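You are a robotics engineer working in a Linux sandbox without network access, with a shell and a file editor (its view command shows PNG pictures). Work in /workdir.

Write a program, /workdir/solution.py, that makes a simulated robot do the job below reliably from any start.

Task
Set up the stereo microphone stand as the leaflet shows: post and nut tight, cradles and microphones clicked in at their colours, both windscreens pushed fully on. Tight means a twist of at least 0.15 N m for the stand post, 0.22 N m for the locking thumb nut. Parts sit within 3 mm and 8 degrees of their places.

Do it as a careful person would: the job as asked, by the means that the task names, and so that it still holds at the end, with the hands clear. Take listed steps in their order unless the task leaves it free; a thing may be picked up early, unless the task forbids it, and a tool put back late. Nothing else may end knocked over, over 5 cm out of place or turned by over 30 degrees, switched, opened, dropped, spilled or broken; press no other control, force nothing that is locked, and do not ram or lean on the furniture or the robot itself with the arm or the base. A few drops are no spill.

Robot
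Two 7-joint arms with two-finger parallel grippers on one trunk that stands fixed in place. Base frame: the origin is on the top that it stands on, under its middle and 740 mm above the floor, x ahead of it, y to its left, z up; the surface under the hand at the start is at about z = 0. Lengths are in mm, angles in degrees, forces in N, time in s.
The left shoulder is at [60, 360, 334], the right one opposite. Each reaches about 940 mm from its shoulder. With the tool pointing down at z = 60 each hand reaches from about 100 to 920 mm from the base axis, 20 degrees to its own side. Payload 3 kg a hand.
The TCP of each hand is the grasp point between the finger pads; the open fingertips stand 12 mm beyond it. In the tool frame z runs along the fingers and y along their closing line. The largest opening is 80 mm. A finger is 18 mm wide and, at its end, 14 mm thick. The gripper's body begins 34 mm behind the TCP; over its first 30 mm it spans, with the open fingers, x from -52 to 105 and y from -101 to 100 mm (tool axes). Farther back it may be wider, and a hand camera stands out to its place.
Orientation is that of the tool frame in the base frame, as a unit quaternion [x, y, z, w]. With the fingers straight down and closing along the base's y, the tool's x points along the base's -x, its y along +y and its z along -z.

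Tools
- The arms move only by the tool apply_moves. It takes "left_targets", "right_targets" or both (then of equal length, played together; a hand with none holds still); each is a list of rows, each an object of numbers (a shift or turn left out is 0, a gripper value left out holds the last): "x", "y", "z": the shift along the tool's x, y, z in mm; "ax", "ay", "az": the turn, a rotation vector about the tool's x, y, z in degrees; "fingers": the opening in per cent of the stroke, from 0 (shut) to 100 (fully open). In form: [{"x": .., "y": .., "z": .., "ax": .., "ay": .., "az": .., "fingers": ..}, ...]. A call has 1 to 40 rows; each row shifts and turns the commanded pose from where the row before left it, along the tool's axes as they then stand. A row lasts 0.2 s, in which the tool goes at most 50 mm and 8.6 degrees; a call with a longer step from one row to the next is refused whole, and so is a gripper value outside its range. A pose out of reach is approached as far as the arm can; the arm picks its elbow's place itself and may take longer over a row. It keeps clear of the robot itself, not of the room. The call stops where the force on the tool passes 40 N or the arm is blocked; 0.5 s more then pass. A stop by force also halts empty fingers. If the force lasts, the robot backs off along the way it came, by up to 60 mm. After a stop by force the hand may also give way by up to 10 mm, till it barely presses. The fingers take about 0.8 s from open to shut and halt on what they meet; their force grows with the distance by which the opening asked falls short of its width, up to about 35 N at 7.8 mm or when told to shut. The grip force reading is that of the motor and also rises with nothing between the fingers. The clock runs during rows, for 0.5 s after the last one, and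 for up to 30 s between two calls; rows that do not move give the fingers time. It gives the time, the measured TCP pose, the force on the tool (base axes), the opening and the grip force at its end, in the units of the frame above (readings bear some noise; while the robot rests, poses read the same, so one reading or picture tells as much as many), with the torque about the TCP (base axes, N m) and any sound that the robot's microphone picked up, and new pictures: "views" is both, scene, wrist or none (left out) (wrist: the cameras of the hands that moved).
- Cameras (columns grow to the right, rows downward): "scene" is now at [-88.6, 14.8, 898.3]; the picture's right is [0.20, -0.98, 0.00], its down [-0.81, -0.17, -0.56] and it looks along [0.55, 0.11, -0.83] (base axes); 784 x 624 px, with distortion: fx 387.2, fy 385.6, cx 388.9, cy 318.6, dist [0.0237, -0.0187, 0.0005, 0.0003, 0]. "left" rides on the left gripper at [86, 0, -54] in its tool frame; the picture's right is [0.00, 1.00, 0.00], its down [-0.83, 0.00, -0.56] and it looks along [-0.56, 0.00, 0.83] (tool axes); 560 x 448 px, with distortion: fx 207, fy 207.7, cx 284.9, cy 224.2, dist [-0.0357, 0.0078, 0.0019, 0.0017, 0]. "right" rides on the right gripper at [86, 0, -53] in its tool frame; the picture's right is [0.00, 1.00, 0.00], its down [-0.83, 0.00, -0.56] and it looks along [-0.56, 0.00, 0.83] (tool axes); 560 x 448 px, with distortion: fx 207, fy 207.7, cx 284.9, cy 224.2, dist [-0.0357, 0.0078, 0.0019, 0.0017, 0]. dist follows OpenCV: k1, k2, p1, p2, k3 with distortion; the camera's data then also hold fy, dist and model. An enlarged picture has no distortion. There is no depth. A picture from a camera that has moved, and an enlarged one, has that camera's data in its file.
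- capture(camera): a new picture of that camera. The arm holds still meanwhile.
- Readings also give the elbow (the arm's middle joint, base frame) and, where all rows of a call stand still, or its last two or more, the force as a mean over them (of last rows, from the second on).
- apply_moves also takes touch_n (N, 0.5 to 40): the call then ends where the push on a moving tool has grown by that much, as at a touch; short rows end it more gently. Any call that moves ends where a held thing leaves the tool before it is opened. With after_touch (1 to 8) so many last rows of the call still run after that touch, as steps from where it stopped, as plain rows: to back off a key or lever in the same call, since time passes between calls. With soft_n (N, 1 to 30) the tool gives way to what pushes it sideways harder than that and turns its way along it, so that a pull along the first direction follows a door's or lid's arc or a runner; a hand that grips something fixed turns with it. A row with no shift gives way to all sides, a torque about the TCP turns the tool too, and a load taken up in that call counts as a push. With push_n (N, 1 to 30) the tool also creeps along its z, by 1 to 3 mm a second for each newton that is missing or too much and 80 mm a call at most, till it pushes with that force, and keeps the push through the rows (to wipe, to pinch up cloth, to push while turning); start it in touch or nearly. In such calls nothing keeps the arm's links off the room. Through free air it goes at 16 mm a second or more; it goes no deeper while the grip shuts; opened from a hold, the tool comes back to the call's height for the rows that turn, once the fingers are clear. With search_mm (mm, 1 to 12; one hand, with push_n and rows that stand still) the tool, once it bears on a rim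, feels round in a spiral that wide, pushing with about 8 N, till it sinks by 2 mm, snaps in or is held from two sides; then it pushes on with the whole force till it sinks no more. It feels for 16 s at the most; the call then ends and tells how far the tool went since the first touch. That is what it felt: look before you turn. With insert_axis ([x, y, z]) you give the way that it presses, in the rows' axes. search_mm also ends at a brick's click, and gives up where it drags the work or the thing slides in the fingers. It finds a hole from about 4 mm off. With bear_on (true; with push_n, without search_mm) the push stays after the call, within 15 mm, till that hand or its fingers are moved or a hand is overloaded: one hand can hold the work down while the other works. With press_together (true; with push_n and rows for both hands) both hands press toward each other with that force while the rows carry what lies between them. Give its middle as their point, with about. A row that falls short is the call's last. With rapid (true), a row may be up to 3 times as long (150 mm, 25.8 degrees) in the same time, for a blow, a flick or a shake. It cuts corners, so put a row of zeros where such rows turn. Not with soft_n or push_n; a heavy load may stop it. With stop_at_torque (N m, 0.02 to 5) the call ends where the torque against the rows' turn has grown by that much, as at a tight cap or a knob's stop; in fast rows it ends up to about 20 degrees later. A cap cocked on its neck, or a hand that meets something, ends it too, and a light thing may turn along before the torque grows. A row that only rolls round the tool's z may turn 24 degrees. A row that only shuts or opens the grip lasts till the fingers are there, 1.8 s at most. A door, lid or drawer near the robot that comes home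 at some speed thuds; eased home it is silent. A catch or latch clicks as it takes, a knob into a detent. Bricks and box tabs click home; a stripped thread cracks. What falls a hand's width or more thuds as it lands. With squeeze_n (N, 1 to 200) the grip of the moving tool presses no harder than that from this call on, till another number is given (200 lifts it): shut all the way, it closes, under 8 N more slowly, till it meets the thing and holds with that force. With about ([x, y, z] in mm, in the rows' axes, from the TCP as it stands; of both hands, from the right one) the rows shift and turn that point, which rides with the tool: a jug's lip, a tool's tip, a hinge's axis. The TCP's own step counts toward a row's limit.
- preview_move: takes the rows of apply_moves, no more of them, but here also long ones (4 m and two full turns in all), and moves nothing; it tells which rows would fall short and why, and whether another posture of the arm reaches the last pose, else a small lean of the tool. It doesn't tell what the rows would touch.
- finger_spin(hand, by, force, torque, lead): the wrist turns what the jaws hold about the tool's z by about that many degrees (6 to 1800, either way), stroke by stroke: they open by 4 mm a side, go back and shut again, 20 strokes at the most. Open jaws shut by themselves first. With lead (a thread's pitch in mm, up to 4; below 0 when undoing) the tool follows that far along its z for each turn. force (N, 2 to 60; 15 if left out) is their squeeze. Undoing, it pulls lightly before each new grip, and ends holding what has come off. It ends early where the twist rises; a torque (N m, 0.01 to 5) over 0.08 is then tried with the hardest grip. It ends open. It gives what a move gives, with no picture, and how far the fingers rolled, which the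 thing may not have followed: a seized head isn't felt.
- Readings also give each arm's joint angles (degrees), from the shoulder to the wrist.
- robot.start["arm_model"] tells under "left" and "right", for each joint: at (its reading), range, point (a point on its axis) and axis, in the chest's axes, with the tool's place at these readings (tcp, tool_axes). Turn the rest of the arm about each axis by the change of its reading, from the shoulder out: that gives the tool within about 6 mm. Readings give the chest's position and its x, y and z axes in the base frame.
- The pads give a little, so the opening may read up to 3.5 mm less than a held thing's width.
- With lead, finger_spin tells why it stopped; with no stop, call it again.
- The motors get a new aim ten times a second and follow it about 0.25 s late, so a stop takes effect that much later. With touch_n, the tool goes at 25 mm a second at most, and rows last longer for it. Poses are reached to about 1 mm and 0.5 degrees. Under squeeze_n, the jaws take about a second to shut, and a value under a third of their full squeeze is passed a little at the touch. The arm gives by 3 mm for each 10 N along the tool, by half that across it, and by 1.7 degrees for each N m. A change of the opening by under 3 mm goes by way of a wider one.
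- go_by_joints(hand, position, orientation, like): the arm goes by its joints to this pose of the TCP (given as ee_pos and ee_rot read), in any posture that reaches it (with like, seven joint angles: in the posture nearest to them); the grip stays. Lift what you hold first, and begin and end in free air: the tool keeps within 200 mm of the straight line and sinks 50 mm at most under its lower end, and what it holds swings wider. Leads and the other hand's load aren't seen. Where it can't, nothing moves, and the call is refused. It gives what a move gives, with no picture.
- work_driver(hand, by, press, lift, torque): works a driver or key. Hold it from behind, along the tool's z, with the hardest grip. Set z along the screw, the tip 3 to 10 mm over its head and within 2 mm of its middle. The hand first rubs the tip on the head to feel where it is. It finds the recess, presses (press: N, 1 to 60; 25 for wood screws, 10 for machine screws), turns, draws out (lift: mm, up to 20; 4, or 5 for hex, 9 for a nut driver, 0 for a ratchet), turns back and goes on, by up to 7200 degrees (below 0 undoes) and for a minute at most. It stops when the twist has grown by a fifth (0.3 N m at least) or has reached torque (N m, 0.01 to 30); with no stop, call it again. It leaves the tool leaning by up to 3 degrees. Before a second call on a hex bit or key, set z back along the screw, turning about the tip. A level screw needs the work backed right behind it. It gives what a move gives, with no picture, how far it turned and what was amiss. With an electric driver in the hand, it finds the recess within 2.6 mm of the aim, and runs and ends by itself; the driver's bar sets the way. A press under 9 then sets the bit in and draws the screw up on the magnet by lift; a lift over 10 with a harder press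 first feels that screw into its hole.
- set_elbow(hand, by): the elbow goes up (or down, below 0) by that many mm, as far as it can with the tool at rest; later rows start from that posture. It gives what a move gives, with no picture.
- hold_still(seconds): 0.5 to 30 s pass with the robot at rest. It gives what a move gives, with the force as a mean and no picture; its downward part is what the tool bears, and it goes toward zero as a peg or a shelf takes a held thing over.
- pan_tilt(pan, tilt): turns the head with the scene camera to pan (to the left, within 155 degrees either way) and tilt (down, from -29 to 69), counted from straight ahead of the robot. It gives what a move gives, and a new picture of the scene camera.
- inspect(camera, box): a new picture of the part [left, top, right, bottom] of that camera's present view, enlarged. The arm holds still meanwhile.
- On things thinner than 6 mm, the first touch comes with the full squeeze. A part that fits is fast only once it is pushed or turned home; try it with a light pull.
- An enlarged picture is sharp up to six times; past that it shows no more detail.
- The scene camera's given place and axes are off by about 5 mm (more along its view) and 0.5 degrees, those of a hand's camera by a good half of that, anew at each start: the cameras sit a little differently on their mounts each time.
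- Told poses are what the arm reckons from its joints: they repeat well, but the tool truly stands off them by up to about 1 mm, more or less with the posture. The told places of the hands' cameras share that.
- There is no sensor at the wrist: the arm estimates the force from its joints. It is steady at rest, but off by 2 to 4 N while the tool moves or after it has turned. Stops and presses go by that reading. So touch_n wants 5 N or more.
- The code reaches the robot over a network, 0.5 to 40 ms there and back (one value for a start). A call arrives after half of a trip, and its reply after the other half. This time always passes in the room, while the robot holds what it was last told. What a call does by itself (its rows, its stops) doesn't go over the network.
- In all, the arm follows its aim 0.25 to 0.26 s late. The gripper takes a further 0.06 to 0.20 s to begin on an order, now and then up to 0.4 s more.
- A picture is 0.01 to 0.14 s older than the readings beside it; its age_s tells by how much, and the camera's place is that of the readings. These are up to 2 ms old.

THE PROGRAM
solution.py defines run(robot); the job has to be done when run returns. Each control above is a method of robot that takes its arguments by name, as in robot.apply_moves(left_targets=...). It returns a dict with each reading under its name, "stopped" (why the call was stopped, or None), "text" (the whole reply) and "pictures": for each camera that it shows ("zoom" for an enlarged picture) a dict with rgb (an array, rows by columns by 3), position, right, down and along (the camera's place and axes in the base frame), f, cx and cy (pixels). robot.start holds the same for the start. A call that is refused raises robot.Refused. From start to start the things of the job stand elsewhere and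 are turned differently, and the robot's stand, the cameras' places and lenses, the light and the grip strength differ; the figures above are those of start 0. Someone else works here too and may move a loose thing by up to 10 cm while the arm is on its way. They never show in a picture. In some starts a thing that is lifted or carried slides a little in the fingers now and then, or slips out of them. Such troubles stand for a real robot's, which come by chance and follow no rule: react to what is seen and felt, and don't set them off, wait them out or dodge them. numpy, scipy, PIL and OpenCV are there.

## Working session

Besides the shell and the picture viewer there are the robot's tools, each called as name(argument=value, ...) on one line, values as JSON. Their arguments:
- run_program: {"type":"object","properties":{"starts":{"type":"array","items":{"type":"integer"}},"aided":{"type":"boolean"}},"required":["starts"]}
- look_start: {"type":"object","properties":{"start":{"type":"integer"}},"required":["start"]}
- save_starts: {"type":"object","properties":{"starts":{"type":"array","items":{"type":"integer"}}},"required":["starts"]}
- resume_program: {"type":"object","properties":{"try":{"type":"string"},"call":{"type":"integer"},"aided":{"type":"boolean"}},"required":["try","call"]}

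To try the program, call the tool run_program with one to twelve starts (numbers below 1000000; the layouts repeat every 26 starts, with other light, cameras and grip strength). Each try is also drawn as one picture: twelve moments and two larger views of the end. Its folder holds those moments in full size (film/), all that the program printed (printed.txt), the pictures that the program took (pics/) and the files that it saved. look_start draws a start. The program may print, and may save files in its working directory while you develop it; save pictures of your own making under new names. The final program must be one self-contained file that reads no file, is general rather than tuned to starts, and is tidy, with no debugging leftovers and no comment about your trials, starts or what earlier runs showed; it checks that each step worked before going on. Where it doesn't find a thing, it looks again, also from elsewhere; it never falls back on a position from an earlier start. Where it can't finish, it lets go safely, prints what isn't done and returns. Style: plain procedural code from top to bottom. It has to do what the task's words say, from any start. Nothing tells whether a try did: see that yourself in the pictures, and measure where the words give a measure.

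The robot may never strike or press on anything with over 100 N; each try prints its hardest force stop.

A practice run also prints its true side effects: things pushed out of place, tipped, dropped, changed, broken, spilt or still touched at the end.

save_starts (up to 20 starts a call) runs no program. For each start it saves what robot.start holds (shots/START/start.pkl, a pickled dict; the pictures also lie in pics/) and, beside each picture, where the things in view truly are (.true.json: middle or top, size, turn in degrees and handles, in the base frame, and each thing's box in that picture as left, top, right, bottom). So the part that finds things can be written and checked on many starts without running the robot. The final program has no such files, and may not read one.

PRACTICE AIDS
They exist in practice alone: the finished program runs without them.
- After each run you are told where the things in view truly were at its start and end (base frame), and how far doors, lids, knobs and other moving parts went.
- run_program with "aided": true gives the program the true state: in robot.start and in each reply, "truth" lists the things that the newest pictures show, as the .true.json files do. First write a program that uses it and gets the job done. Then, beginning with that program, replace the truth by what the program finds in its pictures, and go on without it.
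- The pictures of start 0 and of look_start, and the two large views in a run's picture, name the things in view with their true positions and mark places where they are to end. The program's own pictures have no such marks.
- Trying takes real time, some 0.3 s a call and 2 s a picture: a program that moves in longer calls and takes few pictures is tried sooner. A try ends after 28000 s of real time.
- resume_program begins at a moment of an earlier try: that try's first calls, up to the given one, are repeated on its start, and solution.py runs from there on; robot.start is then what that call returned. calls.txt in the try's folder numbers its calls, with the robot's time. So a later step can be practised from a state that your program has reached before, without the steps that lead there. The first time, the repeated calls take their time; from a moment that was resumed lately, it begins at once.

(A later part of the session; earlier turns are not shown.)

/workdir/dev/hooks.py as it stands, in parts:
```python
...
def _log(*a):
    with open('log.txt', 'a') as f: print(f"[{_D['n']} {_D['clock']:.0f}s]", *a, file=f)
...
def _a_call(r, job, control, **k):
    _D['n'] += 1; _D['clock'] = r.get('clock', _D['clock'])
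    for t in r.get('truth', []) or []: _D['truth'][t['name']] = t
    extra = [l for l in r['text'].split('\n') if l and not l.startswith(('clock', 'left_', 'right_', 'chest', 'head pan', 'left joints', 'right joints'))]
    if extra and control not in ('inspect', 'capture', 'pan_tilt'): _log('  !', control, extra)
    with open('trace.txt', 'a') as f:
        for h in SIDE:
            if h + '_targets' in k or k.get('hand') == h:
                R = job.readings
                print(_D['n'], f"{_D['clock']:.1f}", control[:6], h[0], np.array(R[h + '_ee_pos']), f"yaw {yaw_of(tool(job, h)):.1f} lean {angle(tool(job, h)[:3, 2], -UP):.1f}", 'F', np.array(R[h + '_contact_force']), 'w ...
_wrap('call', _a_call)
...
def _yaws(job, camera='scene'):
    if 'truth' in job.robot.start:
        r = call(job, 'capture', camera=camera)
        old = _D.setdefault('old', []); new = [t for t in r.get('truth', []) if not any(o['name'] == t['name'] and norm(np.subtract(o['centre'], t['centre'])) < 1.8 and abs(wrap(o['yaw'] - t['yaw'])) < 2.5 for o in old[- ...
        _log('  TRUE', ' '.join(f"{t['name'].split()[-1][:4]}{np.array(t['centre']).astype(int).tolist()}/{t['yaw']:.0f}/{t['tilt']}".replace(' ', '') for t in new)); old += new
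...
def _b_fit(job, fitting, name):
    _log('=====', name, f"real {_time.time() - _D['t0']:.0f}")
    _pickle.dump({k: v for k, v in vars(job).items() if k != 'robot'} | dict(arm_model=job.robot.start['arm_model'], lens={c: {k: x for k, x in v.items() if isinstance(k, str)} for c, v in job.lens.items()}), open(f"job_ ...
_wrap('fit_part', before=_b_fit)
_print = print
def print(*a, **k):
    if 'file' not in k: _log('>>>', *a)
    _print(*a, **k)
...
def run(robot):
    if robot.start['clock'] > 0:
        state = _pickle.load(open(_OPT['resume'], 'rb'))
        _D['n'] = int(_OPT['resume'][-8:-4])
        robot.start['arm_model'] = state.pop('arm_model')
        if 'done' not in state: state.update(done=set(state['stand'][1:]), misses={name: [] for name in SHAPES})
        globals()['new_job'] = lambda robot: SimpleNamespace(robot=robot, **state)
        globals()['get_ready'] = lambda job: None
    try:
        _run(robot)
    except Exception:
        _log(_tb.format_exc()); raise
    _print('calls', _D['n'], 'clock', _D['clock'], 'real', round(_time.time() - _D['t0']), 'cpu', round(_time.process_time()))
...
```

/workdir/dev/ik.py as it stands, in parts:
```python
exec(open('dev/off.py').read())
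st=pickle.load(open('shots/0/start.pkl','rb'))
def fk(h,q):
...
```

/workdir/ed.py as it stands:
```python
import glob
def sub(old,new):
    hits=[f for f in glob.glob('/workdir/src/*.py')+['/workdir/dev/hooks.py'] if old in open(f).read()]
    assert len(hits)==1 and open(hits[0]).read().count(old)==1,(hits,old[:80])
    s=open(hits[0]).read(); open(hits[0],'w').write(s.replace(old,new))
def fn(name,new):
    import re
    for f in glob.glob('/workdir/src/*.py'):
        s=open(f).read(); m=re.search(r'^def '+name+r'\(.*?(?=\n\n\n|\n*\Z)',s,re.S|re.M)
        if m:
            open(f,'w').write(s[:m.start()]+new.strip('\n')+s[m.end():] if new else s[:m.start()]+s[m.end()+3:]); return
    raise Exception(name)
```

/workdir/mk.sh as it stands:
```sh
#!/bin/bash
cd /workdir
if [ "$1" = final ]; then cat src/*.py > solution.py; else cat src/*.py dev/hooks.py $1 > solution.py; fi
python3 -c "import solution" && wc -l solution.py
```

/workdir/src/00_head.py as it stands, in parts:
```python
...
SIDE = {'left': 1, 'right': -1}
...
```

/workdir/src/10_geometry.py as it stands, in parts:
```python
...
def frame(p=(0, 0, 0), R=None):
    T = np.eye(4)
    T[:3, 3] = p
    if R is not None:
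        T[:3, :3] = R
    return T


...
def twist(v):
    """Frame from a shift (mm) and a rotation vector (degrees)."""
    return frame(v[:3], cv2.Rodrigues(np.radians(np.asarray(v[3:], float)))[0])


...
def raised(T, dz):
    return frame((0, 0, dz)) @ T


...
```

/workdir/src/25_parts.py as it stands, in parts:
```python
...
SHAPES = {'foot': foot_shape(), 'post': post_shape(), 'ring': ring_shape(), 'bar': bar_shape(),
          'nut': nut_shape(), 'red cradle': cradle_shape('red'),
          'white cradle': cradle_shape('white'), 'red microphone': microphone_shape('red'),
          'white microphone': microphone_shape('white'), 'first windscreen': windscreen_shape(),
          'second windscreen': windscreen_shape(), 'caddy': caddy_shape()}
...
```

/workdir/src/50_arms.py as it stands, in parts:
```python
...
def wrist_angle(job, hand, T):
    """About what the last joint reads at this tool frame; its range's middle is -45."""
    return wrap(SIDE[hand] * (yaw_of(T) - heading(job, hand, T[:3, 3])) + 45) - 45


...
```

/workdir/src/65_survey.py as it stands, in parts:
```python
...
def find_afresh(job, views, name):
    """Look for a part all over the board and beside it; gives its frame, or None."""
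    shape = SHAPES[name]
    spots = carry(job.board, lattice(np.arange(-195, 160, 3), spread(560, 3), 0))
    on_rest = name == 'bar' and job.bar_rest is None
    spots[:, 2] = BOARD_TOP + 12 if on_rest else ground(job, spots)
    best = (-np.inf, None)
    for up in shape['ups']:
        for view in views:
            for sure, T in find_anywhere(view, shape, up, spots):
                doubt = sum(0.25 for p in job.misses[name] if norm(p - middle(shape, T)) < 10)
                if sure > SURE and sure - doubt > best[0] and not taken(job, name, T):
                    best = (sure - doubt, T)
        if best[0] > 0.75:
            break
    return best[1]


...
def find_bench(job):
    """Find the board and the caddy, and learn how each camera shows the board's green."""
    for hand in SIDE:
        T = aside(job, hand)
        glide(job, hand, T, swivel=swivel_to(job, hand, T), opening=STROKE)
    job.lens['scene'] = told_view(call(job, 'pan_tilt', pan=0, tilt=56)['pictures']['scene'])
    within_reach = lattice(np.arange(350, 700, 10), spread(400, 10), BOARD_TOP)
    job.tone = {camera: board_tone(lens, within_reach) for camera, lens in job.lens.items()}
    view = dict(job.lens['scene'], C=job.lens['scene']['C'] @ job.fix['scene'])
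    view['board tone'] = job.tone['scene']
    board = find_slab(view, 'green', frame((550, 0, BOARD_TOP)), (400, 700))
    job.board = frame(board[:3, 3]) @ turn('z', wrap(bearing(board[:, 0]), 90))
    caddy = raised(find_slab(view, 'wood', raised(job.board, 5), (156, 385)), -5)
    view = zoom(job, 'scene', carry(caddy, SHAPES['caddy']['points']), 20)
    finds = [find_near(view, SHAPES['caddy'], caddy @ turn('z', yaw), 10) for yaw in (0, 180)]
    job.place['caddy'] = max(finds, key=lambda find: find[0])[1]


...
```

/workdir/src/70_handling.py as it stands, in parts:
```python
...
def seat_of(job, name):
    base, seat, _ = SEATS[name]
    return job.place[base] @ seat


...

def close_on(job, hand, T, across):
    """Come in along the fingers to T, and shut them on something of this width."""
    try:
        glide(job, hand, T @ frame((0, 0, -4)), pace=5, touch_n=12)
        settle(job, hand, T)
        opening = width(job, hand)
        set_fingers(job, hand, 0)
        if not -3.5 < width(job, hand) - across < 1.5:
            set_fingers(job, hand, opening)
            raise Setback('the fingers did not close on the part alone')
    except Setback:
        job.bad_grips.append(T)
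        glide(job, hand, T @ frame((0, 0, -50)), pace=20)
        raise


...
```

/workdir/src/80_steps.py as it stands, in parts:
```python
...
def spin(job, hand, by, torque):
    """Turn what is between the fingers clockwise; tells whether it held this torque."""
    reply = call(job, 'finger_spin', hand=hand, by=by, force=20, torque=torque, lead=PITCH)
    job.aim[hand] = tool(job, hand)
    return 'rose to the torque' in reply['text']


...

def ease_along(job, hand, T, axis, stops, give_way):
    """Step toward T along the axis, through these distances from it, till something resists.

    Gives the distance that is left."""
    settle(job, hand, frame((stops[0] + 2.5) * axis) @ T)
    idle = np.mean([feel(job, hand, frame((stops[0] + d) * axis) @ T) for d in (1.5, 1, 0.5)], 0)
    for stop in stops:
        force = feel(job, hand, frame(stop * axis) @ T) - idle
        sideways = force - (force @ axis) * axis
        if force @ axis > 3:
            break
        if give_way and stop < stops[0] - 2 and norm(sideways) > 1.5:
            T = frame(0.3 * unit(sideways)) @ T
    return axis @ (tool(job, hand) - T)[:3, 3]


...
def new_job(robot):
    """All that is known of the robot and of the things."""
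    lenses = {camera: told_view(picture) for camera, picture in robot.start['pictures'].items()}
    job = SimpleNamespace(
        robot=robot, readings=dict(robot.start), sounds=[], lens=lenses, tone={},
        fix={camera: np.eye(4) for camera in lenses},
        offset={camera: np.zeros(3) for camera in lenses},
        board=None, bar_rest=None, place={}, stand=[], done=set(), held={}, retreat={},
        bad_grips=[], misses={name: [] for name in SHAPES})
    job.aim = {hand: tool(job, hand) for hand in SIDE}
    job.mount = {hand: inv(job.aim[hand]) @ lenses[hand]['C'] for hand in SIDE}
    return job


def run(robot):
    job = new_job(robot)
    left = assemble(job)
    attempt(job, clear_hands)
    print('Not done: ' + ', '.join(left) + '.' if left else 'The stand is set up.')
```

run_program(starts=[53,54,55,56,57,58,59,60], aided=true)

```text
start 53: the program crashed; ended at 7 s after 9 calls; force stops 0; side effects: none; picture: runs/027_start53/film.png
truly, at the start (base frame, mm): microphone stand foot middle [484.0, 40.0, 30.0], turned 11.0 degrees; damping ring middle [577.0, 193.0, 14.0], turned -135.0 degrees; stereo bar middle [460.0, 286.0, 31.0], turned 90.0 degrees; foam windscreen middle [476.0, -231.0, 32.0], turned 90.0 degrees; foam windscreen middle [476.0, -171.0, 32.0], turned 90.0 degrees; stand post middle [455.0, -104.0, 71.0], turned 90.0 degrees; locking thumb nut middle [711.0, 201.0, 17.0], turned 5.0 degrees; microphone cradle middle [552.0, 262.0, 28.0], turned -67.0 degrees; white banded microphone middle [665.0, -151.0, 24.0], turned -19.0 degrees; microphone cradle middle [640.0, 245.0, 28.0], turned 125.0 degrees; red banded microphone middle [664.0, -295.0, 22.0], turned 9.0 degrees; microphone caddy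 middle [545.0, -164.0, 19.0], turned 90.0 degrees; green patch plug middle [421.0, -371.0, 7.0], turned 71.0 degrees; green patch plug middle [421.0, -419.0, 7.0], turned -71.0 degrees; microphone stand leaflet middle [275.0, 83.0, 133.0], turned 89.0 degrees; bar rest middle [460.0, 286.0, 15.0], turned 90.0 degrees
truly, at the end (base frame, mm): microphone stand foot middle [484.0, 40.0, 30.0], turned 11.0 degrees; damping ring middle [577.0, 193.0, 14.0], turned -135.0 degrees; stereo bar middle [460.0, 286.0, 31.0], turned 90.0 degrees; foam windscreen middle [476.0, -231.0, 32.0], turned 90.0 degrees; foam windscreen middle [476.0, -171.0, 32.0], turned 90.0 degrees; stand post middle [455.0, -104.0, 71.0], turned 90.0 degrees; locking thumb nut middle [711.0, 201.0, 17.0], turned 5.0 degrees; microphone cradle middle [552.0, 262.0, 28.0], turned -67.0 degrees; white banded microphone middle [665.0, -151.0, 24.0], turned -19.0 degrees; microphone cradle middle [640.0, 245.0, 28.0], turned 125.0 degrees; red banded microphone middle [664.0, -295.0, 22.0], turned 9.0 degrees; green patch plug middle [421.0, -419.0, 7.0], turned -71.0 degrees; green patch plug middle [421.0, -371.0, 7.0], turned 71.0 degrees; bar rest middle [460.0, 286.0, 15.0], turned 90.0 degrees; green synthesiser lead middle [312.0, -395.0, 3.0]; microphone caddy middle [545.0, -164.0, 19.0], turned 90.0 degrees
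Traceback (most recent call last):
  File "solution.py", line 1833, in run
    _run(robot)
    ~~~~^^^^^^^
  File "solution.py", line 1733, in run
    left = assemble(job)
  File "solution.py", line 1703, in assemble
    ready = any(attempt(job, get_ready) for _ in range(4))
  File "solution.py", line 1703, in <genexpr>
    ready = any(attempt(job, get_ready) for _ in range(4))
                ~~~~~~~^^^^^^^^^^^^^^^^
  File "solution.py", line 1687, in attempt
    action(job, *arguments)
    ~~~~~~^^^^^^^^^^^^^^^^^
  File "solution.py", line 1767, in g
    r = f(*a, **k)
  File "solution.py", line 1148, in get_ready
    survey(job, 'foot')
    ~~~~~~^^^^^^^^^^^^^
  File "solution.py", line 1062, in survey
    views = head_views(job)
  File "solution.py", line 1769, in g
    if after: after(r, *a, **k)
              ~~~~~^^^^^^^^^^^^
  File "solution.py", line 1813, in <lambda>
    _wrap('head_views', lambda r, job: _yaws(job))
                                       ~~~~~^^^^^
  File "solution.py", line 1811, in _yaws
    _log('  TRUE', ' '.join(f"{t['name'].split()[-1][:4]}{np.array(t['centre']).astype(int).tolist()}/{t['yaw']:.0f}/{t['tilt']}".replace(' ', '') for t in new)); old += new
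                   ~~~~~~~~^^^^^^^^^^^^^^^^^^^^^^^^^^^^^^^^^^^^^^^^^^^^^^^^^^^^^^^^^^^^^^^^^^^^^^^^^^^^^^^^^^^^^^^^^^^^^^^^^^^^^^^^^^^^^^^^^^^^^^^^^^^^^^^^^^^^^
  File "solution.py", line 1811, in <genexpr>
    _log('  TRUE', ' '.join(f"{t['name'].split()[-1][:4]}{np.array(t['centre']).astype(int).tolist()}/{t['yaw']:.0f}/{t['tilt']}".replace(' ', '') for t in new)); old += new
                                                                                                       ~^^^^^^^
KeyError: 'yaw'

start 54: the program crashed; ended at 7 s after 8 calls; force stops 0; side effects: none; picture: runs/027_start54/film.png
truly, at the start (base frame, mm): microphone stand foot middle [444.0, 69.0, 30.0], turned 68.0 degrees; damping ring middle [481.0, 438.0, 14.0], turned 92.0 degrees; stereo bar middle [398.0, 300.0, 31.0], turned 90.0 degrees; foam windscreen middle [414.0, -217.0, 32.0], turned 90.0 degrees; foam windscreen middle [414.0, -157.0, 32.0], turned 90.0 degrees; stand post middle [393.0, -90.0, 71.0], turned 90.0 degrees; locking thumb nut middle [578.0, 226.0, 17.0], turned -87.0 degrees; microphone cradle middle [499.0, 347.0, 28.0], turned -142.0 degrees; white banded microphone middle [540.0, -154.0, 31.0], turned 90.0 degrees; microphone cradle middle [488.0, 275.0, 28.0], turned 90.0 degrees; red banded microphone middle [536.0, -294.0, 19.0], turned 78.0 degrees; microphone caddy middle [483.0, -150.0, 19.0], turned 90.0 degrees; bar rest middle [398.0, 300.0, 15.0], turned 90.0 degrees; microphone project board middle [503.0, 70.0, 5.0], turned 90.0 degrees; green patch plug middle [371.0, -371.0, 7.0], turned 71.0 degrees
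truly, at the end (base frame, mm): microphone stand foot middle [444.0, 69.0, 30.0], turned 68.0 degrees; damping ring middle [481.0, 438.0, 14.0], turned 92.0 degrees; stereo bar middle [398.0, 300.0, 31.0], turned 90.0 degrees; foam windscreen middle [414.0, -217.0, 32.0], turned 90.0 degrees; foam windscreen middle [414.0, -157.0, 32.0], turned 90.0 degrees; stand post middle [393.0, -90.0, 71.0], turned 90.0 degrees; locking thumb nut middle [578.0, 226.0, 17.0], turned -87.0 degrees; microphone cradle middle [499.0, 347.0, 28.0], turned -142.0 degrees; white banded microphone middle [540.0, -154.0, 31.0], turned 90.0 degrees; microphone cradle middle [488.0, 275.0, 28.0], turned 90.0 degrees; red banded microphone middle [536.0, -294.0, 19.0], turned 78.0 degrees; green patch plug middle [371.0, -419.0, 7.0], turned -71.0 degrees; green patch plug middle [371.0, -371.0, 7.0], turned 71.0 degrees; bar rest middle [398.0, 300.0, 15.0], turned 90.0 degrees; green synthesiser lead middle [262.0, -395.0, 3.0]; microphone caddy middle [483.0, -150.0, 19.0], turned 90.0 degrees
Traceback (most recent call last):
  File "solution.py", line 1833, in run
    _run(robot)
    ~~~~^^^^^^^
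  File "solution.py", line 1733, in run
    left = assemble(job)
  File "solution.py", line 1703, in assemble
    ready = any(attempt(job, get_ready) for _ in range(4))
  File "solution.py", line 1703, in <genexpr>
    ready = any(attempt(job, get_ready) for _ in range(4))
                ~~~~~~~^^^^^^^^^^^^^^^^
  File "solution.py", line 1687, in attempt
    action(job, *arguments)
    ~~~~~~^^^^^^^^^^^^^^^^^
  File "solution.py", line 1767, in g
    r = f(*a, **k)
  File "solution.py", line 1148, in get_ready
    survey(job, 'foot')
    ~~~~~~^^^^^^^^^^^^^
  File "solution.py", line 1062, in survey
    views = head_views(job)
  File "solution.py", line 1769, in g
    if after: after(r, *a, **k)
              ~~~~~^^^^^^^^^^^^
  File "solution.py", line 1813, in <lambda>
    _wrap('head_views', lambda r, job: _yaws(job))
                                       ~~~~~^^^^^
  File "solution.py", line 1811, in _yaws
    _log('  TRUE', ' '.join(f"{t['name'].split()[-1][:4]}{np.array(t['centre']).astype(int).tolist()}/{t['yaw']:.0f}/{t['tilt']}".replace(' ', '') for t in new)); old += new
                   ~~~~~~~~^^^^^^^^^^^^^^^^^^^^^^^^^^^^^^^^^^^^^^^^^^^^^^^^^^^^^^^^^^^^^^^^^^^^^^^^^^^^^^^^^^^^^^^^^^^^^^^^^^^^^^^^^^^^^^^^^^^^^^^^^^^^^^^^^^^^^
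  File "solution.py", line 1811, in <genexpr>
    _log('  TRUE', ' '.join(f"{t['name'].split()[-1][:4]}{np.array(t['centre']).astype(int).tolist()}/{t['yaw']:.0f}/{t['tilt']}".replace(' ', '') for t in new)); old += new
                                                                                                       ~^^^^^^^
KeyError: 'yaw'

start 55: the program crashed; ended at 7 s after 8 calls; force stops 0; side effects: none; picture: runs/027_start55/film.png
truly, at the start (base frame, mm): microphone stand foot middle [441.0, 13.0, 30.0], turned 118.0 degrees; damping ring middle [500.0, 170.0, 14.0], turned 50.0 degrees; stereo bar middle [402.0, 246.0, 31.0], turned 90.0 degrees; foam windscreen middle [421.0, -271.0, 32.0], turned 91.0 degrees; foam windscreen middle [421.0, -211.0, 32.0], turned 91.0 degrees; stand post middle [399.0, -144.0, 71.0], turned 90.0 degrees; locking thumb nut middle [618.0, 226.0, 17.0], turned 67.0 degrees; microphone cradle middle [473.0, 267.0, 28.0], turned 24.0 degrees; white banded microphone middle [547.0, -207.0, 31.0], turned 90.0 degrees; microphone cradle middle [492.0, 221.0, 28.0], turned 90.0 degrees; red banded microphone middle [619.0, -335.0, 19.0], turned 161.0 degrees; microphone caddy middle [490.0, -204.0, 19.0], turned 90.0 degrees; bar rest middle [402.0, 246.0, 15.0], turned 90.0 degrees; green patch plug middle [371.0, -421.0, 7.0], turned 71.0 degrees; microphone project board middle [509.0, 16.0, 5.0], turned 90.0 degrees; green patch plug middle [371.0, -469.0, 7.0], turned -71.0 degrees
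truly, at the end (base frame, mm): microphone stand foot middle [441.0, 13.0, 30.0], turned 118.0 degrees; damping ring middle [500.0, 170.0, 14.0], turned 50.0 degrees; stereo bar middle [402.0, 246.0, 31.0], turned 90.0 degrees; foam windscreen middle [421.0, -271.0, 32.0], turned 91.0 degrees; foam windscreen middle [421.0, -211.0, 32.0], turned 91.0 degrees; stand post middle [399.0, -144.0, 71.0], turned 90.0 degrees; locking thumb nut middle [618.0, 226.0, 17.0], turned 67.0 degrees; microphone cradle middle [473.0, 267.0, 28.0], turned 24.0 degrees; white banded microphone middle [547.0, -207.0, 31.0], turned 90.0 degrees; microphone cradle middle [492.0, 221.0, 28.0], turned 90.0 degrees; red banded microphone middle [619.0, -335.0, 19.0], turned 161.0 degrees; green patch plug middle [371.0, -421.0, 7.0], turned 71.0 degrees; green patch plug middle [371.0, -469.0, 7.0], turned -71.0 degrees; bar rest middle [402.0, 246.0, 15.0], turned 90.0 degrees; green synthesiser lead middle [262.0, -445.0, 3.0]; microphone caddy middle [490.0, -204.0, 19.0], turned 90.0 degrees
Traceback (most recent call last):
  File "solution.py", line 1833, in run
    _run(robot)
    ~~~~^^^^^^^
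  File "solution.py", line 1733, in run
    left = assemble(job)
  File "solution.py", line 1703, in assemble
    ready = any(attempt(job, get_ready) for _ in range(4))
  File "solution.py", line 1703, in <genexpr>
    ready = any(attempt(job, get_ready) for _ in range(4))
                ~~~~~~~^^^^^^^^^^^^^^^^
  File "solution.py", line 1687, in attempt
    action(job, *arguments)
    ~~~~~~^^^^^^^^^^^^^^^^^
  File "solution.py", line 1767, in g
    r = f(*a, **k)
  File "solution.py", line 1148, in get_ready
    survey(job, 'foot')
    ~~~~~~^^^^^^^^^^^^^
  File "solution.py", line 1062, in survey
    views = head_views(job)
  File "solution.py", line 1769, in g
    if after: after(r, *a, **k)
              ~~~~~^^^^^^^^^^^^
  File "solution.py", line 1813, in <lambda>
    _wrap('head_views', lambda r, job: _yaws(job))
                                       ~~~~~^^^^^
  File "solution.py", line 1811, in _yaws
    _log('  TRUE', ' '.join(f"{t['name'].split()[-1][:4]}{np.array(t['centre']).astype(int).tolist()}/{t['yaw']:.0f}/{t['tilt']}".replace(' ', '') for t in new)); old += new
                   ~~~~~~~~^^^^^^^^^^^^^^^^^^^^^^^^^^^^^^^^^^^^^^^^^^^^^^^^^^^^^^^^^^^^^^^^^^^^^^^^^^^^^^^^^^^^^^^^^^^^^^^^^^^^^^^^^^^^^^^^^^^^^^^^^^^^^^^^^^^^^
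  File "solution.py", line 1811, in <genexpr>
    _log('  TRUE', ' '.join(f"{t['name'].split()[-1][:4]}{np.array(t['centre']).astype(int).tolist()}/{t['yaw']:.0f}/{t['tilt']}".replace(' ', '') for t in new)); old += new
                                                                                                       ~^^^^^^^
KeyError: 'yaw'

start 56: the program crashed; ended at 7 s after 8 calls; force stops 0; side effects: none; picture: runs/027_start56/film.png
truly, at the start (base frame, mm): microphone stand foot middle [502.0, 67.0, 30.0], turned -110.0 degrees; damping ring middle [603.0, 333.0, 14.0], turned -61.0 degrees; stereo bar middle [400.0, 282.0, 31.0], turned 90.0 degrees; foam windscreen middle [415.0, -235.0, 32.0], turned 90.0 degrees; foam windscreen middle [415.0, -175.0, 32.0], turned 90.0 degrees; stand post middle [394.0, -108.0, 71.0], turned 90.0 degrees; locking thumb nut middle [575.0, 274.0, 17.0], turned -45.0 degrees; microphone cradle middle [467.0, 321.0, 28.0], turned 179.0 degrees; white banded microphone middle [530.0, -163.0, 24.0], turned 39.0 degrees; microphone cradle middle [467.0, 253.0, 28.0], turned 164.0 degrees; red banded microphone middle [565.0, -340.0, 19.0], turned -27.0 degrees; microphone caddy middle [484.0, -168.0, 19.0], turned 90.0 degrees; bar rest middle [400.0, 282.0, 15.0], turned 90.0 degrees; microphone project board middle [504.0, 52.0, 5.0], turned 90.0 degrees; microphone stand leaflet middle [229.0, 110.0, 133.0], turned 90.0 degrees; green patch plug middle [371.0, -371.0, 7.0], turned 71.0 degrees
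truly, at the end (base frame, mm): microphone stand foot middle [502.0, 67.0, 30.0], turned -110.0 degrees; damping ring middle [603.0, 333.0, 14.0], turned -61.0 degrees; stereo bar middle [400.0, 282.0, 31.0], turned 90.0 degrees; foam windscreen middle [415.0, -235.0, 32.0], turned 90.0 degrees; foam windscreen middle [415.0, -175.0, 32.0], turned 90.0 degrees; stand post middle [394.0, -108.0, 71.0], turned 90.0 degrees; locking thumb nut middle [575.0, 274.0, 17.0], turned -45.0 degrees; microphone cradle middle [467.0, 321.0, 28.0], turned 179.0 degrees; white banded microphone middle [530.0, -163.0, 24.0], turned 39.0 degrees; microphone cradle middle [467.0, 253.0, 28.0], turned 164.0 degrees; red banded microphone middle [565.0, -340.0, 19.0], turned -27.0 degrees; green patch plug middle [371.0, -419.0, 7.0], turned -71.0 degrees; green patch plug middle [371.0, -371.0, 7.0], turned 71.0 degrees; bar rest middle [400.0, 282.0, 15.0], turned 90.0 degrees; green synthesiser lead middle [262.0, -395.0, 3.0]; microphone caddy middle [484.0, -168.0, 19.0], turned 90.0 degrees
Traceback (most recent call last):
  File "solution.py", line 1833, in run
    _run(robot)
    ~~~~^^^^^^^
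  File "solution.py", line 1733, in run
    left = assemble(job)
  File "solution.py", line 1703, in assemble
    ready = any(attempt(job, get_ready) for _ in range(4))
  File "solution.py", line 1703, in <genexpr>
    ready = any(attempt(job, get_ready) for _ in range(4))
                ~~~~~~~^^^^^^^^^^^^^^^^
  File "solution.py", line 1687, in attempt
    action(job, *arguments)
    ~~~~~~^^^^^^^^^^^^^^^^^
  File "solution.py", line 1767, in g
    r = f(*a, **k)
  File "solution.py", line 1148, in get_ready
    survey(job, 'foot')
    ~~~~~~^^^^^^^^^^^^^
  File "solution.py", line 1062, in survey
    views = head_views(job)
  File "solution.py", line 1769, in g
    if after: after(r, *a, **k)
              ~~~~~^^^^^^^^^^^^
  File "solution.py", line 1813, in <lambda>
    _wrap('head_views', lambda r, job: _yaws(job))
                                       ~~~~~^^^^^
  File "solution.py", line 1811, in _yaws
    _log('  TRUE', ' '.join(f"{t['name'].split()[-1][:4]}{np.array(t['centre']).astype(int).tolist()}/{t['yaw']:.0f}/{t['tilt']}".replace(' ', '') for t in new)); old += new
                   ~~~~~~~~^^^^^^^^^^^^^^^^^^^^^^^^^^^^^^^^^^^^^^^^^^^^^^^^^^^^^^^^^^^^^^^^^^^^^^^^^^^^^^^^^^^^^^^^^^^^^^^^^^^^^^^^^^^^^^^^^^^^^^^^^^^^^^^^^^^^^
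  File "solution.py", line 1811, in <genexpr>
    _log('  TRUE', ' '.join(f"{t['name'].split()[-1][:4]}{np.array(t['centre']).astype(int).tolist()}/{t['yaw']:.0f}/{t['tilt']}".replace(' ', '') for t in new)); old += new
                                                                                                       ~^^^^^^^
KeyError: 'yaw'

start 57: the program crashed; ended at 6 s after 8 calls; force stops 0; side effects: none; picture: runs/027_start57/film.png
truly, at the start (base frame, mm): microphone stand foot middle [455.0, 4.0, 30.0], turned -97.0 degrees; damping ring middle [465.0, 301.0, 14.0], turned -75.0 degrees; stereo bar middle [398.0, 200.0, 31.0], turned 90.0 degrees; foam windscreen middle [414.0, -317.0, 32.0], turned 90.0 degrees; foam windscreen middle [414.0, -257.0, 32.0], turned 90.0 degrees; stand post middle [393.0, -190.0, 71.0], turned 90.0 degrees; locking thumb nut middle [542.0, 212.0, 17.0], turned -149.0 degrees; microphone cradle middle [519.0, 325.0, 28.0], turned 15.0 degrees; white banded microphone middle [540.0, -254.0, 31.0], turned 90.0 degrees; microphone cradle middle [478.0, 164.0, 28.0], turned -10.0 degrees; red banded microphone middle [547.0, -358.0, 23.0], turned -4.0 degrees; microphone caddy middle [483.0, -250.0, 19.0], turned 90.0 degrees; green patch plug middle [371.0, -471.0, 7.0], turned 71.0 degrees; bar rest middle [398.0, 200.0, 15.0], turned 90.0 degrees; green patch plug middle [371.0, -519.0, 7.0], turned -71.0 degrees; microphone project board middle [503.0, -30.0, 5.0], turned 90.0 degrees
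truly, at the end (base frame, mm): microphone stand foot middle [455.0, 4.0, 30.0], turned -97.0 degrees; damping ring middle [465.0, 301.0, 14.0], turned -75.0 degrees; stereo bar middle [398.0, 200.0, 31.0], turned 90.0 degrees; foam windscreen middle [414.0, -317.0, 32.0], turned 90.0 degrees; foam windscreen middle [414.0, -257.0, 32.0], turned 90.0 degrees; stand post middle [393.0, -190.0, 71.0], turned 90.0 degrees; locking thumb nut middle [542.0, 212.0, 17.0], turned -149.0 degrees; microphone cradle middle [519.0, 325.0, 28.0], turned 15.0 degrees; white banded microphone middle [540.0, -254.0, 31.0], turned 90.0 degrees; microphone cradle middle [478.0, 164.0, 28.0], turned -10.0 degrees; red banded microphone middle [547.0, -358.0, 23.0], turned -4.0 degrees; green patch plug middle [371.0, -471.0, 7.0], turned 71.0 degrees; green patch plug middle [371.0, -519.0, 7.0], turned -71.0 degrees; microphone caddy middle [483.0, -250.0, 19.0], turned 90.0 degrees; green synthesiser lead middle [262.0, -495.0, 3.0]; bar rest middle [398.0, 200.0, 15.0], turned 90.0 degrees
Traceback (most recent call last):
  File "solution.py", line 1833, in run
    _run(robot)
    ~~~~^^^^^^^
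  File "solution.py", line 1733, in run
    left = assemble(job)
  File "solution.py", line 1703, in assemble
    ready = any(attempt(job, get_ready) for _ in range(4))
  File "solution.py", line 1703, in <genexpr>
    ready = any(attempt(job, get_ready) for _ in range(4))
                ~~~~~~~^^^^^^^^^^^^^^^^
  File "solution.py", line 1687, in attempt
    action(job, *arguments)
    ~~~~~~^^^^^^^^^^^^^^^^^
  File "solution.py", line 1767, in g
    r = f(*a, **k)
  File "solution.py", line 1148, in get_ready
    survey(job, 'foot')
    ~~~~~~^^^^^^^^^^^^^
  File "solution.py", line 1062, in survey
    views = head_views(job)
  File "solution.py", line 1769, in g
    if after: after(r, *a, **k)
              ~~~~~^^^^^^^^^^^^
  File "solution.py", line 1813, in <lambda>
    _wrap('head_views', lambda r, job: _yaws(job))
                                       ~~~~~^^^^^
  File "solution.py", line 1811, in _yaws
    _log('  TRUE', ' '.join(f"{t['name'].split()[-1][:4]}{np.array(t['centre']).astype(int).tolist()}/{t['yaw']:.0f}/{t['tilt']}".replace(' ', '') for t in new)); old += new
                   ~~~~~~~~^^^^^^^^^^^^^^^^^^^^^^^^^^^^^^^^^^^^^^^^^^^^^^^^^^^^^^^^^^^^^^^^^^^^^^^^^^^^^^^^^^^^^^^^^^^^^^^^^^^^^^^^^^^^^^^^^^^^^^^^^^^^^^^^^^^^^
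  File "solution.py", line 1811, in <genexpr>
    _log('  TRUE', ' '.join(f"{t['name'].split()[-1][:4]}{np.array(t['centre']).astype(int).tolist()}/{t['yaw']:.0f}/{t['tilt']}".replace(' ', '') for t in new)); old += new
                                                                                                       ~^^^^^^^
KeyError: 'yaw'

start 58: the program crashed; ended at 8 s after 9 calls; force stops 0; side effects: none; picture: runs/027_start58/film.png
truly, at the start (base frame, mm): microphone stand foot middle [468.0, -30.0, 30.0], turned 90.0 degrees; damping ring middle [556.0, 267.0, 14.0], turned -27.0 degrees; stereo bar middle [398.0, 200.0, 31.0], turned 90.0 degrees; foam windscreen middle [414.0, -317.0, 32.0], turned 90.0 degrees; foam windscreen middle [414.0, -257.0, 32.0], turned 90.0 degrees; stand post middle [393.0, -190.0, 71.0], turned 90.0 degrees; locking thumb nut middle [511.0, 101.0, 17.0], turned -31.0 degrees; microphone cradle middle [469.0, 258.0, 28.0], turned 110.0 degrees; white banded microphone middle [599.0, -236.0, 24.0], turned -103.0 degrees; microphone cradle middle [452.0, 92.0, 28.0], turned 43.0 degrees; red banded microphone middle [566.0, -372.0, 19.0], turned 93.0 degrees; microphone project board middle [503.0, -30.0, 5.0], turned 90.0 degrees; microphone caddy middle [483.0, -250.0, 19.0], turned 90.0 degrees; bar rest middle [398.0, 200.0, 15.0], turned 90.0 degrees; green patch plug middle [371.0, -471.0, 7.0], turned 71.0 degrees; green patch plug middle [371.0, -519.0, 7.0], turned -71.0 degrees
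truly, at the end (base frame, mm): microphone stand foot middle [468.0, -30.0, 30.0], turned 90.0 degrees; damping ring middle [556.0, 267.0, 14.0], turned -27.0 degrees; stereo bar middle [398.0, 200.0, 31.0], turned 90.0 degrees; foam windscreen middle [414.0, -317.0, 32.0], turned 90.0 degrees; foam windscreen middle [414.0, -257.0, 32.0], turned 90.0 degrees; stand post middle [393.0, -190.0, 71.0], turned 90.0 degrees; locking thumb nut middle [511.0, 101.0, 17.0], turned -31.0 degrees; microphone cradle middle [469.0, 258.0, 28.0], turned 110.0 degrees; white banded microphone middle [599.0, -236.0, 24.0], turned -103.0 degrees; microphone cradle middle [452.0, 92.0, 28.0], turned 43.0 degrees; red banded microphone middle [566.0, -372.0, 19.0], turned 93.0 degrees; green patch plug middle [371.0, -471.0, 7.0], turned 71.0 degrees; green patch plug middle [371.0, -519.0, 7.0], turned -71.0 degrees; microphone caddy middle [483.0, -250.0, 19.0], turned 90.0 degrees; green synthesiser lead middle [262.0, -495.0, 3.0]; bar rest middle [398.0, 200.0, 15.0], turned 90.0 degrees
Traceback (most recent call last):
  File "solution.py", line 1833, in run
    _run(robot)
    ~~~~^^^^^^^
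  File "solution.py", line 1733, in run
    left = assemble(job)
  File "solution.py", line 1703, in assemble
    ready = any(attempt(job, get_ready) for _ in range(4))
  File "solution.py", line 1703, in <genexpr>
    ready = any(attempt(job, get_ready) for _ in range(4))
                ~~~~~~~^^^^^^^^^^^^^^^^
  File "solution.py", line 1687, in attempt
    action(job, *arguments)
    ~~~~~~^^^^^^^^^^^^^^^^^
  File "solution.py", line 1767, in g
    r = f(*a, **k)
  File "solution.py", line 1148, in get_ready
    survey(job, 'foot')
    ~~~~~~^^^^^^^^^^^^^
  File "solution.py", line 1062, in survey
    views = head_views(job)
  File "solution.py", line 1769, in g
    if after: after(r, *a, **k)
              ~~~~~^^^^^^^^^^^^
  File "solution.py", line 1813, in <lambda>
    _wrap('head_views', lambda r, job: _yaws(job))
                                       ~~~~~^^^^^
  File "solution.py", line 1811, in _yaws
    _log('  TRUE', ' '.join(f"{t['name'].split()[-1][:4]}{np.array(t['centre']).astype(int).tolist()}/{t['yaw']:.0f}/{t['tilt']}".replace(' ', '') for t in new)); old += new
                   ~~~~~~~~^^^^^^^^^^^^^^^^^^^^^^^^^^^^^^^^^^^^^^^^^^^^^^^^^^^^^^^^^^^^^^^^^^^^^^^^^^^^^^^^^^^^^^^^^^^^^^^^^^^^^^^^^^^^^^^^^^^^^^^^^^^^^^^^^^^^^
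  File "solution.py", line 1811, in <genexpr>
    _log('  TRUE', ' '.join(f"{t['name'].split()[-1][:4]}{np.array(t['centre']).astype(int).tolist()}/{t['yaw']:.0f}/{t['tilt']}".replace(' ', '') for t in new)); old += new
                                                                                                       ~^^^^^^^
KeyError: 'yaw'

start 59: the program crashed; ended at 6 s after 8 calls; force stops 0; side effects: none; picture: runs/027_start59/film.png
truly, at the start (base frame, mm): microphone stand foot middle [517.0, 67.0, 30.0], turned 86.0 degrees; damping ring middle [378.0, 164.0, 14.0], turned -91.0 degrees; stereo bar middle [406.0, 314.0, 31.0], turned 90.0 degrees; foam windscreen middle [426.0, -203.0, 32.0], turned 91.0 degrees; foam windscreen middle [425.0, -143.0, 32.0], turned 91.0 degrees; stand post middle [404.0, -76.0, 71.0], turned 90.0 degrees; locking thumb nut middle [546.0, 309.0, 17.0], turned 90.0 degrees; microphone cradle middle [488.0, 401.0, 28.0], turned -109.0 degrees; white banded microphone middle [583.0, -105.0, 24.0], turned -56.0 degrees; microphone cradle middle [529.0, 219.0, 28.0], turned 156.0 degrees; red banded microphone middle [570.0, -241.0, 23.0], turned 37.0 degrees; microphone caddy middle [494.0, -135.0, 19.0], turned 90.0 degrees; green patch plug middle [371.0, -371.0, 7.0], turned 71.0 degrees; bar rest middle [406.0, 314.0, 15.0], turned 90.0 degrees; green patch plug middle [371.0, -419.0, 7.0], turned -71.0 degrees; microphone project board middle [513.0, 85.0, 5.0], turned 90.0 degrees
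truly, at the end (base frame, mm): microphone stand foot middle [517.0, 67.0, 30.0], turned 86.0 degrees; damping ring middle [378.0, 164.0, 14.0], turned -91.0 degrees; stereo bar middle [406.0, 314.0, 31.0], turned 90.0 degrees; foam windscreen middle [426.0, -203.0, 32.0], turned 91.0 degrees; foam windscreen middle [425.0, -143.0, 32.0], turned 91.0 degrees; stand post middle [404.0, -76.0, 71.0], turned 90.0 degrees; locking thumb nut middle [546.0, 309.0, 17.0], turned 90.0 degrees; microphone cradle middle [488.0, 401.0, 28.0], turned -109.0 degrees; white banded microphone middle [583.0, -105.0, 24.0], turned -56.0 degrees; microphone cradle middle [529.0, 219.0, 28.0], turned 156.0 degrees; red banded microphone middle [570.0, -241.0, 23.0], turned 37.0 degrees; green patch plug middle [371.0, -419.0, 7.0], turned -71.0 degrees; green patch plug middle [371.0, -371.0, 7.0], turned 71.0 degrees; bar rest middle [406.0, 314.0, 15.0], turned 90.0 degrees; green synthesiser lead middle [262.0, -395.0, 3.0]; microphone caddy middle [494.0, -135.0, 19.0], turned 90.0 degrees
Traceback (most recent call last):
  File "solution.py", line 1833, in run
    _run(robot)
    ~~~~^^^^^^^
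  File "solution.py", line 1733, in run
    left = assemble(job)
  File "solution.py", line 1703, in assemble
    ready = any(attempt(job, get_ready) for _ in range(4))
  File "solution.py", line 1703, in <genexpr>
    ready = any(attempt(job, get_ready) for _ in range(4))
                ~~~~~~~^^^^^^^^^^^^^^^^
  File "solution.py", line 1687, in attempt
    action(job, *arguments)
    ~~~~~~^^^^^^^^^^^^^^^^^
  File "solution.py", line 1767, in g
    r = f(*a, **k)
  File "solution.py", line 1148, in get_ready
    survey(job, 'foot')
    ~~~~~~^^^^^^^^^^^^^
  File "solution.py", line 1062, in survey
    views = head_views(job)
  File "solution.py", line 1769, in g
    if after: after(r, *a, **k)
              ~~~~~^^^^^^^^^^^^
  File "solution.py", line 1813, in <lambda>
    _wrap('head_views', lambda r, job: _yaws(job))
                                       ~~~~~^^^^^
  File "solution.py", line 1811, in _yaws
    _log('  TRUE', ' '.join(f"{t['name'].split()[-1][:4]}{np.array(t['centre']).astype(int).tolist()}/{t['yaw']:.0f}/{t['tilt']}".replace(' ', '') for t in new)); old += new
                   ~~~~~~~~^^^^^^^^^^^^^^^^^^^^^^^^^^^^^^^^^^^^^^^^^^^^^^^^^^^^^^^^^^^^^^^^^^^^^^^^^^^^^^^^^^^^^^^^^^^^^^^^^^^^^^^^^^^^^^^^^^^^^^^^^^^^^^^^^^^^^
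  File "solution.py", line 1811, in <genexpr>
    _log('  TRUE', ' '.join(f"{t['name'].split()[-1][:4]}{np.array(t['centre']).astype(int).tolist()}/{t['yaw']:.0f}/{t['tilt']}".replace(' ', '') for t in new)); old += new
                                                                                                       ~^^^^^^^
KeyError: 'yaw'

start 60: the program crashed; ended at 7 s after 9 calls; force stops 0; side effects: none; picture: runs/027_start60/film.png
truly, at the start (base frame, mm): microphone stand foot middle [468.0, 70.0, 30.0], turned 90.0 degrees; damping ring middle [533.0, 205.0, 14.0], turned -123.0 degrees; stereo bar middle [398.0, 300.0, 31.0], turned 90.0 degrees; foam windscreen middle [414.0, -217.0, 32.0], turned 90.0 degrees; foam windscreen middle [414.0, -157.0, 32.0], turned 90.0 degrees; stand post middle [393.0, -90.0, 71.0], turned 90.0 degrees; locking thumb nut middle [585.0, 294.0, 17.0], turned 81.0 degrees; microphone cradle middle [474.0, 382.0, 28.0], turned 54.0 degrees; white banded microphone middle [599.0, -113.0, 24.0], turned -111.0 degrees; microphone cradle middle [505.0, 268.0, 28.0], turned 111.0 degrees; red banded microphone middle [565.0, -247.0, 24.0], turned -131.0 degrees; bar rest middle [398.0, 300.0, 15.0], turned 90.0 degrees; microphone caddy middle [483.0, -150.0, 19.0], turned 90.0 degrees; microphone project board middle [503.0, 70.0, 5.0], turned 90.0 degrees; microphone stand leaflet middle [224.0, 79.0, 133.0], turned 89.0 degrees; green patch plug middle [371.0, -371.0, 7.0], turned 71.0 degrees
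truly, at the end (base frame, mm): microphone stand foot middle [468.0, 70.0, 30.0], turned 90.0 degrees; damping ring middle [533.0, 205.0, 14.0], turned -123.0 degrees; stereo bar middle [398.0, 300.0, 31.0], turned 90.0 degrees; foam windscreen middle [414.0, -217.0, 32.0], turned 90.0 degrees; foam windscreen middle [414.0, -157.0, 32.0], turned 90.0 degrees; stand post middle [393.0, -90.0, 71.0], turned 90.0 degrees; locking thumb nut middle [585.0, 294.0, 17.0], turned 81.0 degrees; microphone cradle middle [474.0, 382.0, 28.0], turned 54.0 degrees; white banded microphone middle [599.0, -113.0, 24.0], turned -111.0 degrees; microphone cradle middle [505.0, 268.0, 28.0], turned 111.0 degrees; red banded microphone middle [565.0, -247.0, 24.0], turned -131.0 degrees; green patch plug middle [371.0, -419.0, 7.0], turned -71.0 degrees; green patch plug middle [371.0, -371.0, 7.0], turned 71.0 degrees; bar rest middle [398.0, 300.0, 15.0], turned 90.0 degrees; green synthesiser lead middle [262.0, -395.0, 3.0]; microphone caddy middle [483.0, -150.0, 19.0], turned 90.0 degrees
Traceback (most recent call last):
  File "solution.py", line 1833, in run
    _run(robot)
    ~~~~^^^^^^^
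  File "solution.py", line 1733, in run
    left = assemble(job)
  File "solution.py", line 1703, in assemble
    ready = any(attempt(job, get_ready) for _ in range(4))
  File "solution.py", line 1703, in <genexpr>
    ready = any(attempt(job, get_ready) for _ in range(4))
                ~~~~~~~^^^^^^^^^^^^^^^^
  File "solution.py", line 1687, in attempt
    action(job, *arguments)
    ~~~~~~^^^^^^^^^^^^^^^^^
  File "solution.py", line 1767, in g
    r = f(*a, **k)
  File "solution.py", line 1148, in get_ready
    survey(job, 'foot')
    ~~~~~~^^^^^^^^^^^^^
  File "solution.py", line 1062, in survey
    views = head_views(job)
  File "solution.py", line 1769, in g
    if after: after(r, *a, **k)
              ~~~~~^^^^^^^^^^^^
  File "solution.py", line 1813, in <lambda>
    _wrap('head_views', lambda r, job: _yaws(job))
                                       ~~~~~^^^^^
  File "solution.py", line 1811, in _yaws
    _log('  TRUE', ' '.join(f"{t['name'].split()[-1][:4]}{np.array(t['centre']).astype(int).tolist()}/{t['yaw']:.0f}/{t['tilt']}".replace(' ', '') for t in new)); old += new
                   ~~~~~~~~^^^^^^^^^^^^^^^^^^^^^^^^^^^^^^^^^^^^^^^^^^^^^^^^^^^^^^^^^^^^^^^^^^^^^^^^^^^^^^^^^^^^^^^^^^^^^^^^^^^^^^^^^^^^^^^^^^^^^^^^^^^^^^^^^^^^^
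  File "solution.py", line 1811, in <genexpr>
    _log('  TRUE', ' '.join(f"{t['name'].split()[-1][:4]}{np.array(t['centre']).astype(int).tolist()}/{t['yaw']:.0f}/{t['tilt']}".replace(' ', '') for t in new)); old += new
                                                                                                       ~^^^^^^^
KeyError: 'yaw'
```

```bash
cd /workdir; cat > /tmp/e4.py <<'EOF'
from ed import *
sub("new = [t for t in r.get('truth', []) if not any(","new = [t for t in r.get('truth', []) if 'yaw' in t and 'tilt' in t and not any(")
sub("        if after: after(r, *a, **k)\n","""        try:
            if after: after(r, *a, **k)
        except Exception as e: _log('HOOK', name, repr(e))
""")
sub("        _log(_tb.format_exc()); raise","        _log(_tb.format_exc()); _print('CRASH', _tb.format_exc()[-120:])")
EOF
PYTHONPATH=/workdir python3 /tmp/e4.py; ./mk.sh; rm -rf runs/027_*
cat > dev/mock.py <<'EOF'
# smoke test of the control flow with a kinematic mock robot and random failures
import sys,random,traceback
exec(open('dev/off.py').read())
st=pickle.load(open('shots/0/start.pkl','rb'))
PF=float(sys.argv[2]) if len(sys.argv)>2 else 0
random.seed(int(sys.argv[1]))
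def bad(k=1): return random.random()<PF*k
state=pickle.load(open('runs/023_start0/job_0067.pkl','rb')); state.pop('arm_model')
HOME=dict(state['place']); HOME['post']=frame((393,-90,14))
class Mock:
    class Refused(Exception): pass
    start=st
    def __init__(s): s.r=dict(state['readings']); s.T={h:frame(s.r[h+'_ee_pos'],Rot.from_quat(s.r[h+'_ee_rot']).as_matrix()) for h in SIDE}; s.n=0
    def reply(s,text='',stopped=None):
        s.n+=1
        for h in SIDE:
            s.r[h+'_ee_pos']=s.T[h][:3,3].tolist(); s.r[h+'_ee_rot']=Rot.from_matrix(s.T[h][:3,:3]).as_quat().tolist()
            s.r[h+'_joint angles']=[0,0,random.choice([0,20]),0,0,0,wrist_angle(job,h,s.T[h])]
        return dict(s.r,text=text,stopped=stopped)
    def apply_moves(s,**k):
        fr={f.name:f for f in traceback.extract_stack()}; text=''
        for h in SIDE:
            for r in k.get(h+'_targets',[]):
                v=[r.get(a,0) for a in ('x','y','z','ax','ay','az')]; assert norm(v[:3])<=50 and (norm(v[3:])<=8.6 or norm(v[:5])==0 and abs(v[5])<=24),v
                s.T[h]=s.T[h]@twist(v)
                if 'fingers' in r:
                    w=r['fingers']*.8
                    if w==0 and 'close_on' in fr:
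                        f=sys._getframe()
                        while f.f_code.co_name!='close_on': f=f.f_back
                        w=f.f_locals['across']-1-10*bad()
                    s.r[h+'_gripper_width']=w
            if h+'_targets' in k:
                assert 1<=len(k[h+'_targets'])<=40
                F=[0,0,0]
                if 'lean_on' in fr and 'feel' in fr and 'idle =' not in fr['lean_on'].line: F=[0,0,12]; text='heard: snap' if random.random()<.5 else ''
                if 'feed' in fr and not bad(): text='heard: snap'
                if 'ease_along' in fr and bad(.5): F=[0,-6,0]; text='heard: pop' if bad() else ''
                s.r[h+'_contact_force']=F
                if bad(.03):
                    if h in job.held and random.random()<.6: s.r[h+'_gripper_width']=0; return s.reply(stopped='the thing has left the fingers')
                    return s.reply(stopped='force')
        return s.reply(text)
    def go_by_joints(s,hand,position,orientation,like): s.T[hand]=frame(position,Rot.from_quat(orientation).as_matrix()); return s.reply()
    def finger_spin(s,hand,**k): s.r[hand+'_gripper_width']=45; return s.reply('' if bad() else 'rose to the torque')
    def hold_still(s,**k): return s.reply()
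    def inspect(s,camera,box): return dict(s.reply(),pictures=dict(zoom=st['pictures'][camera]))
    def pan_tilt(s,**k): return dict(s.reply(),pictures=dict(scene=st['pictures']['scene']))
def find_near(view,shape,T,reach): return (0 if bad(.5) else .9),T
def polish(views,shape,T): return (0 if bad() else .9),T
def refit(views,shape,T,*a,**k): return T,.9
def find_close_up(views,shape,T,*a):
    n=next(n for n in SHAPES if SHAPES[n] is shape)
    if n in job.stand[1:]: T=seat_of(job,n)
    return raised(T,4*bad(.5)),(0 if bad(.5) else .9)
def find_anywhere(view,shape,up,spots): return [] if bad() else [(.9,HOME[next(n for n in SHAPES if SHAPES[n] is shape)])]
def edge_scores(view,shape,T,shifts,*a): return np.ones(len(shifts))
def colour_scores(view,shape,T,shifts): return np.ones(len(shifts))
def get_ready(job): pass
robot=Mock(); job=new_job(robot)
for k in ('readings','lens','tone','fix','offset','board','bar_rest','aim','mount'): setattr(job,k,state[k])
job.place=dict(HOME); job.stand=['foot']
new_job=lambda robot: job
run(robot); print('calls',robot.n)
EOF
time python3 dev/mock.py 0 0 2>&1 | tail -15; time python3 dev/mock.py 1 0.08 2>&1 | tail -32 | cut -c1-150
```

```text
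1841 solution.py
The post is on.
The ring is on.
The bar is on.
The nut is on.
The red cradle is on.
The white cradle is on.
The red microphone is on.
The white microphone is on.
The first windscreen is on.
The second windscreen is on.
The stand is set up.
calls 484
The post is on.
Setback: the fingers did not close on the part alone.
Setback: the post is not seen in its place.
Setback: the fingers did not close on the part alone.
Setback: the post sits 4.0 mm off its place.
The post is on.
The ring is on.
The bar is on.
The nut is on.
The red cradle is on.
The white cradle is on.
The red microphone is on.
The white microphone is on.
Setback: the fingers did not close on the part alone.
The second windscreen is on.
The white microphone is on.
Setback: the first windscreen is not seen in the fingers.
Setback: the red microphone is not seen in its place.
The first windscreen is on.
The red microphone is on.
The stand is set up.
calls 851
real	0m9.229s
user	0m9.385s
sys	0m0.031s

real	0m15.690s
user	0m15.813s
sys	0m0.072s
```

```bash
cd /workdir; for s in 2 3 4 5 6 7; do python3 dev/mock.py $s 0.05 2>&1 | tail -2 | cut -c1-150 | tr '\n' ' '; echo; done
```

```text
The stand is set up. calls 541 
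The stand is set up. calls 609 
The stand is set up. calls 546 
The stand is set up. calls 559 
The stand is set up. calls 550 
Not done: bar, red microphone, white microphone, first windscreen, second windscreen. calls 452 
```

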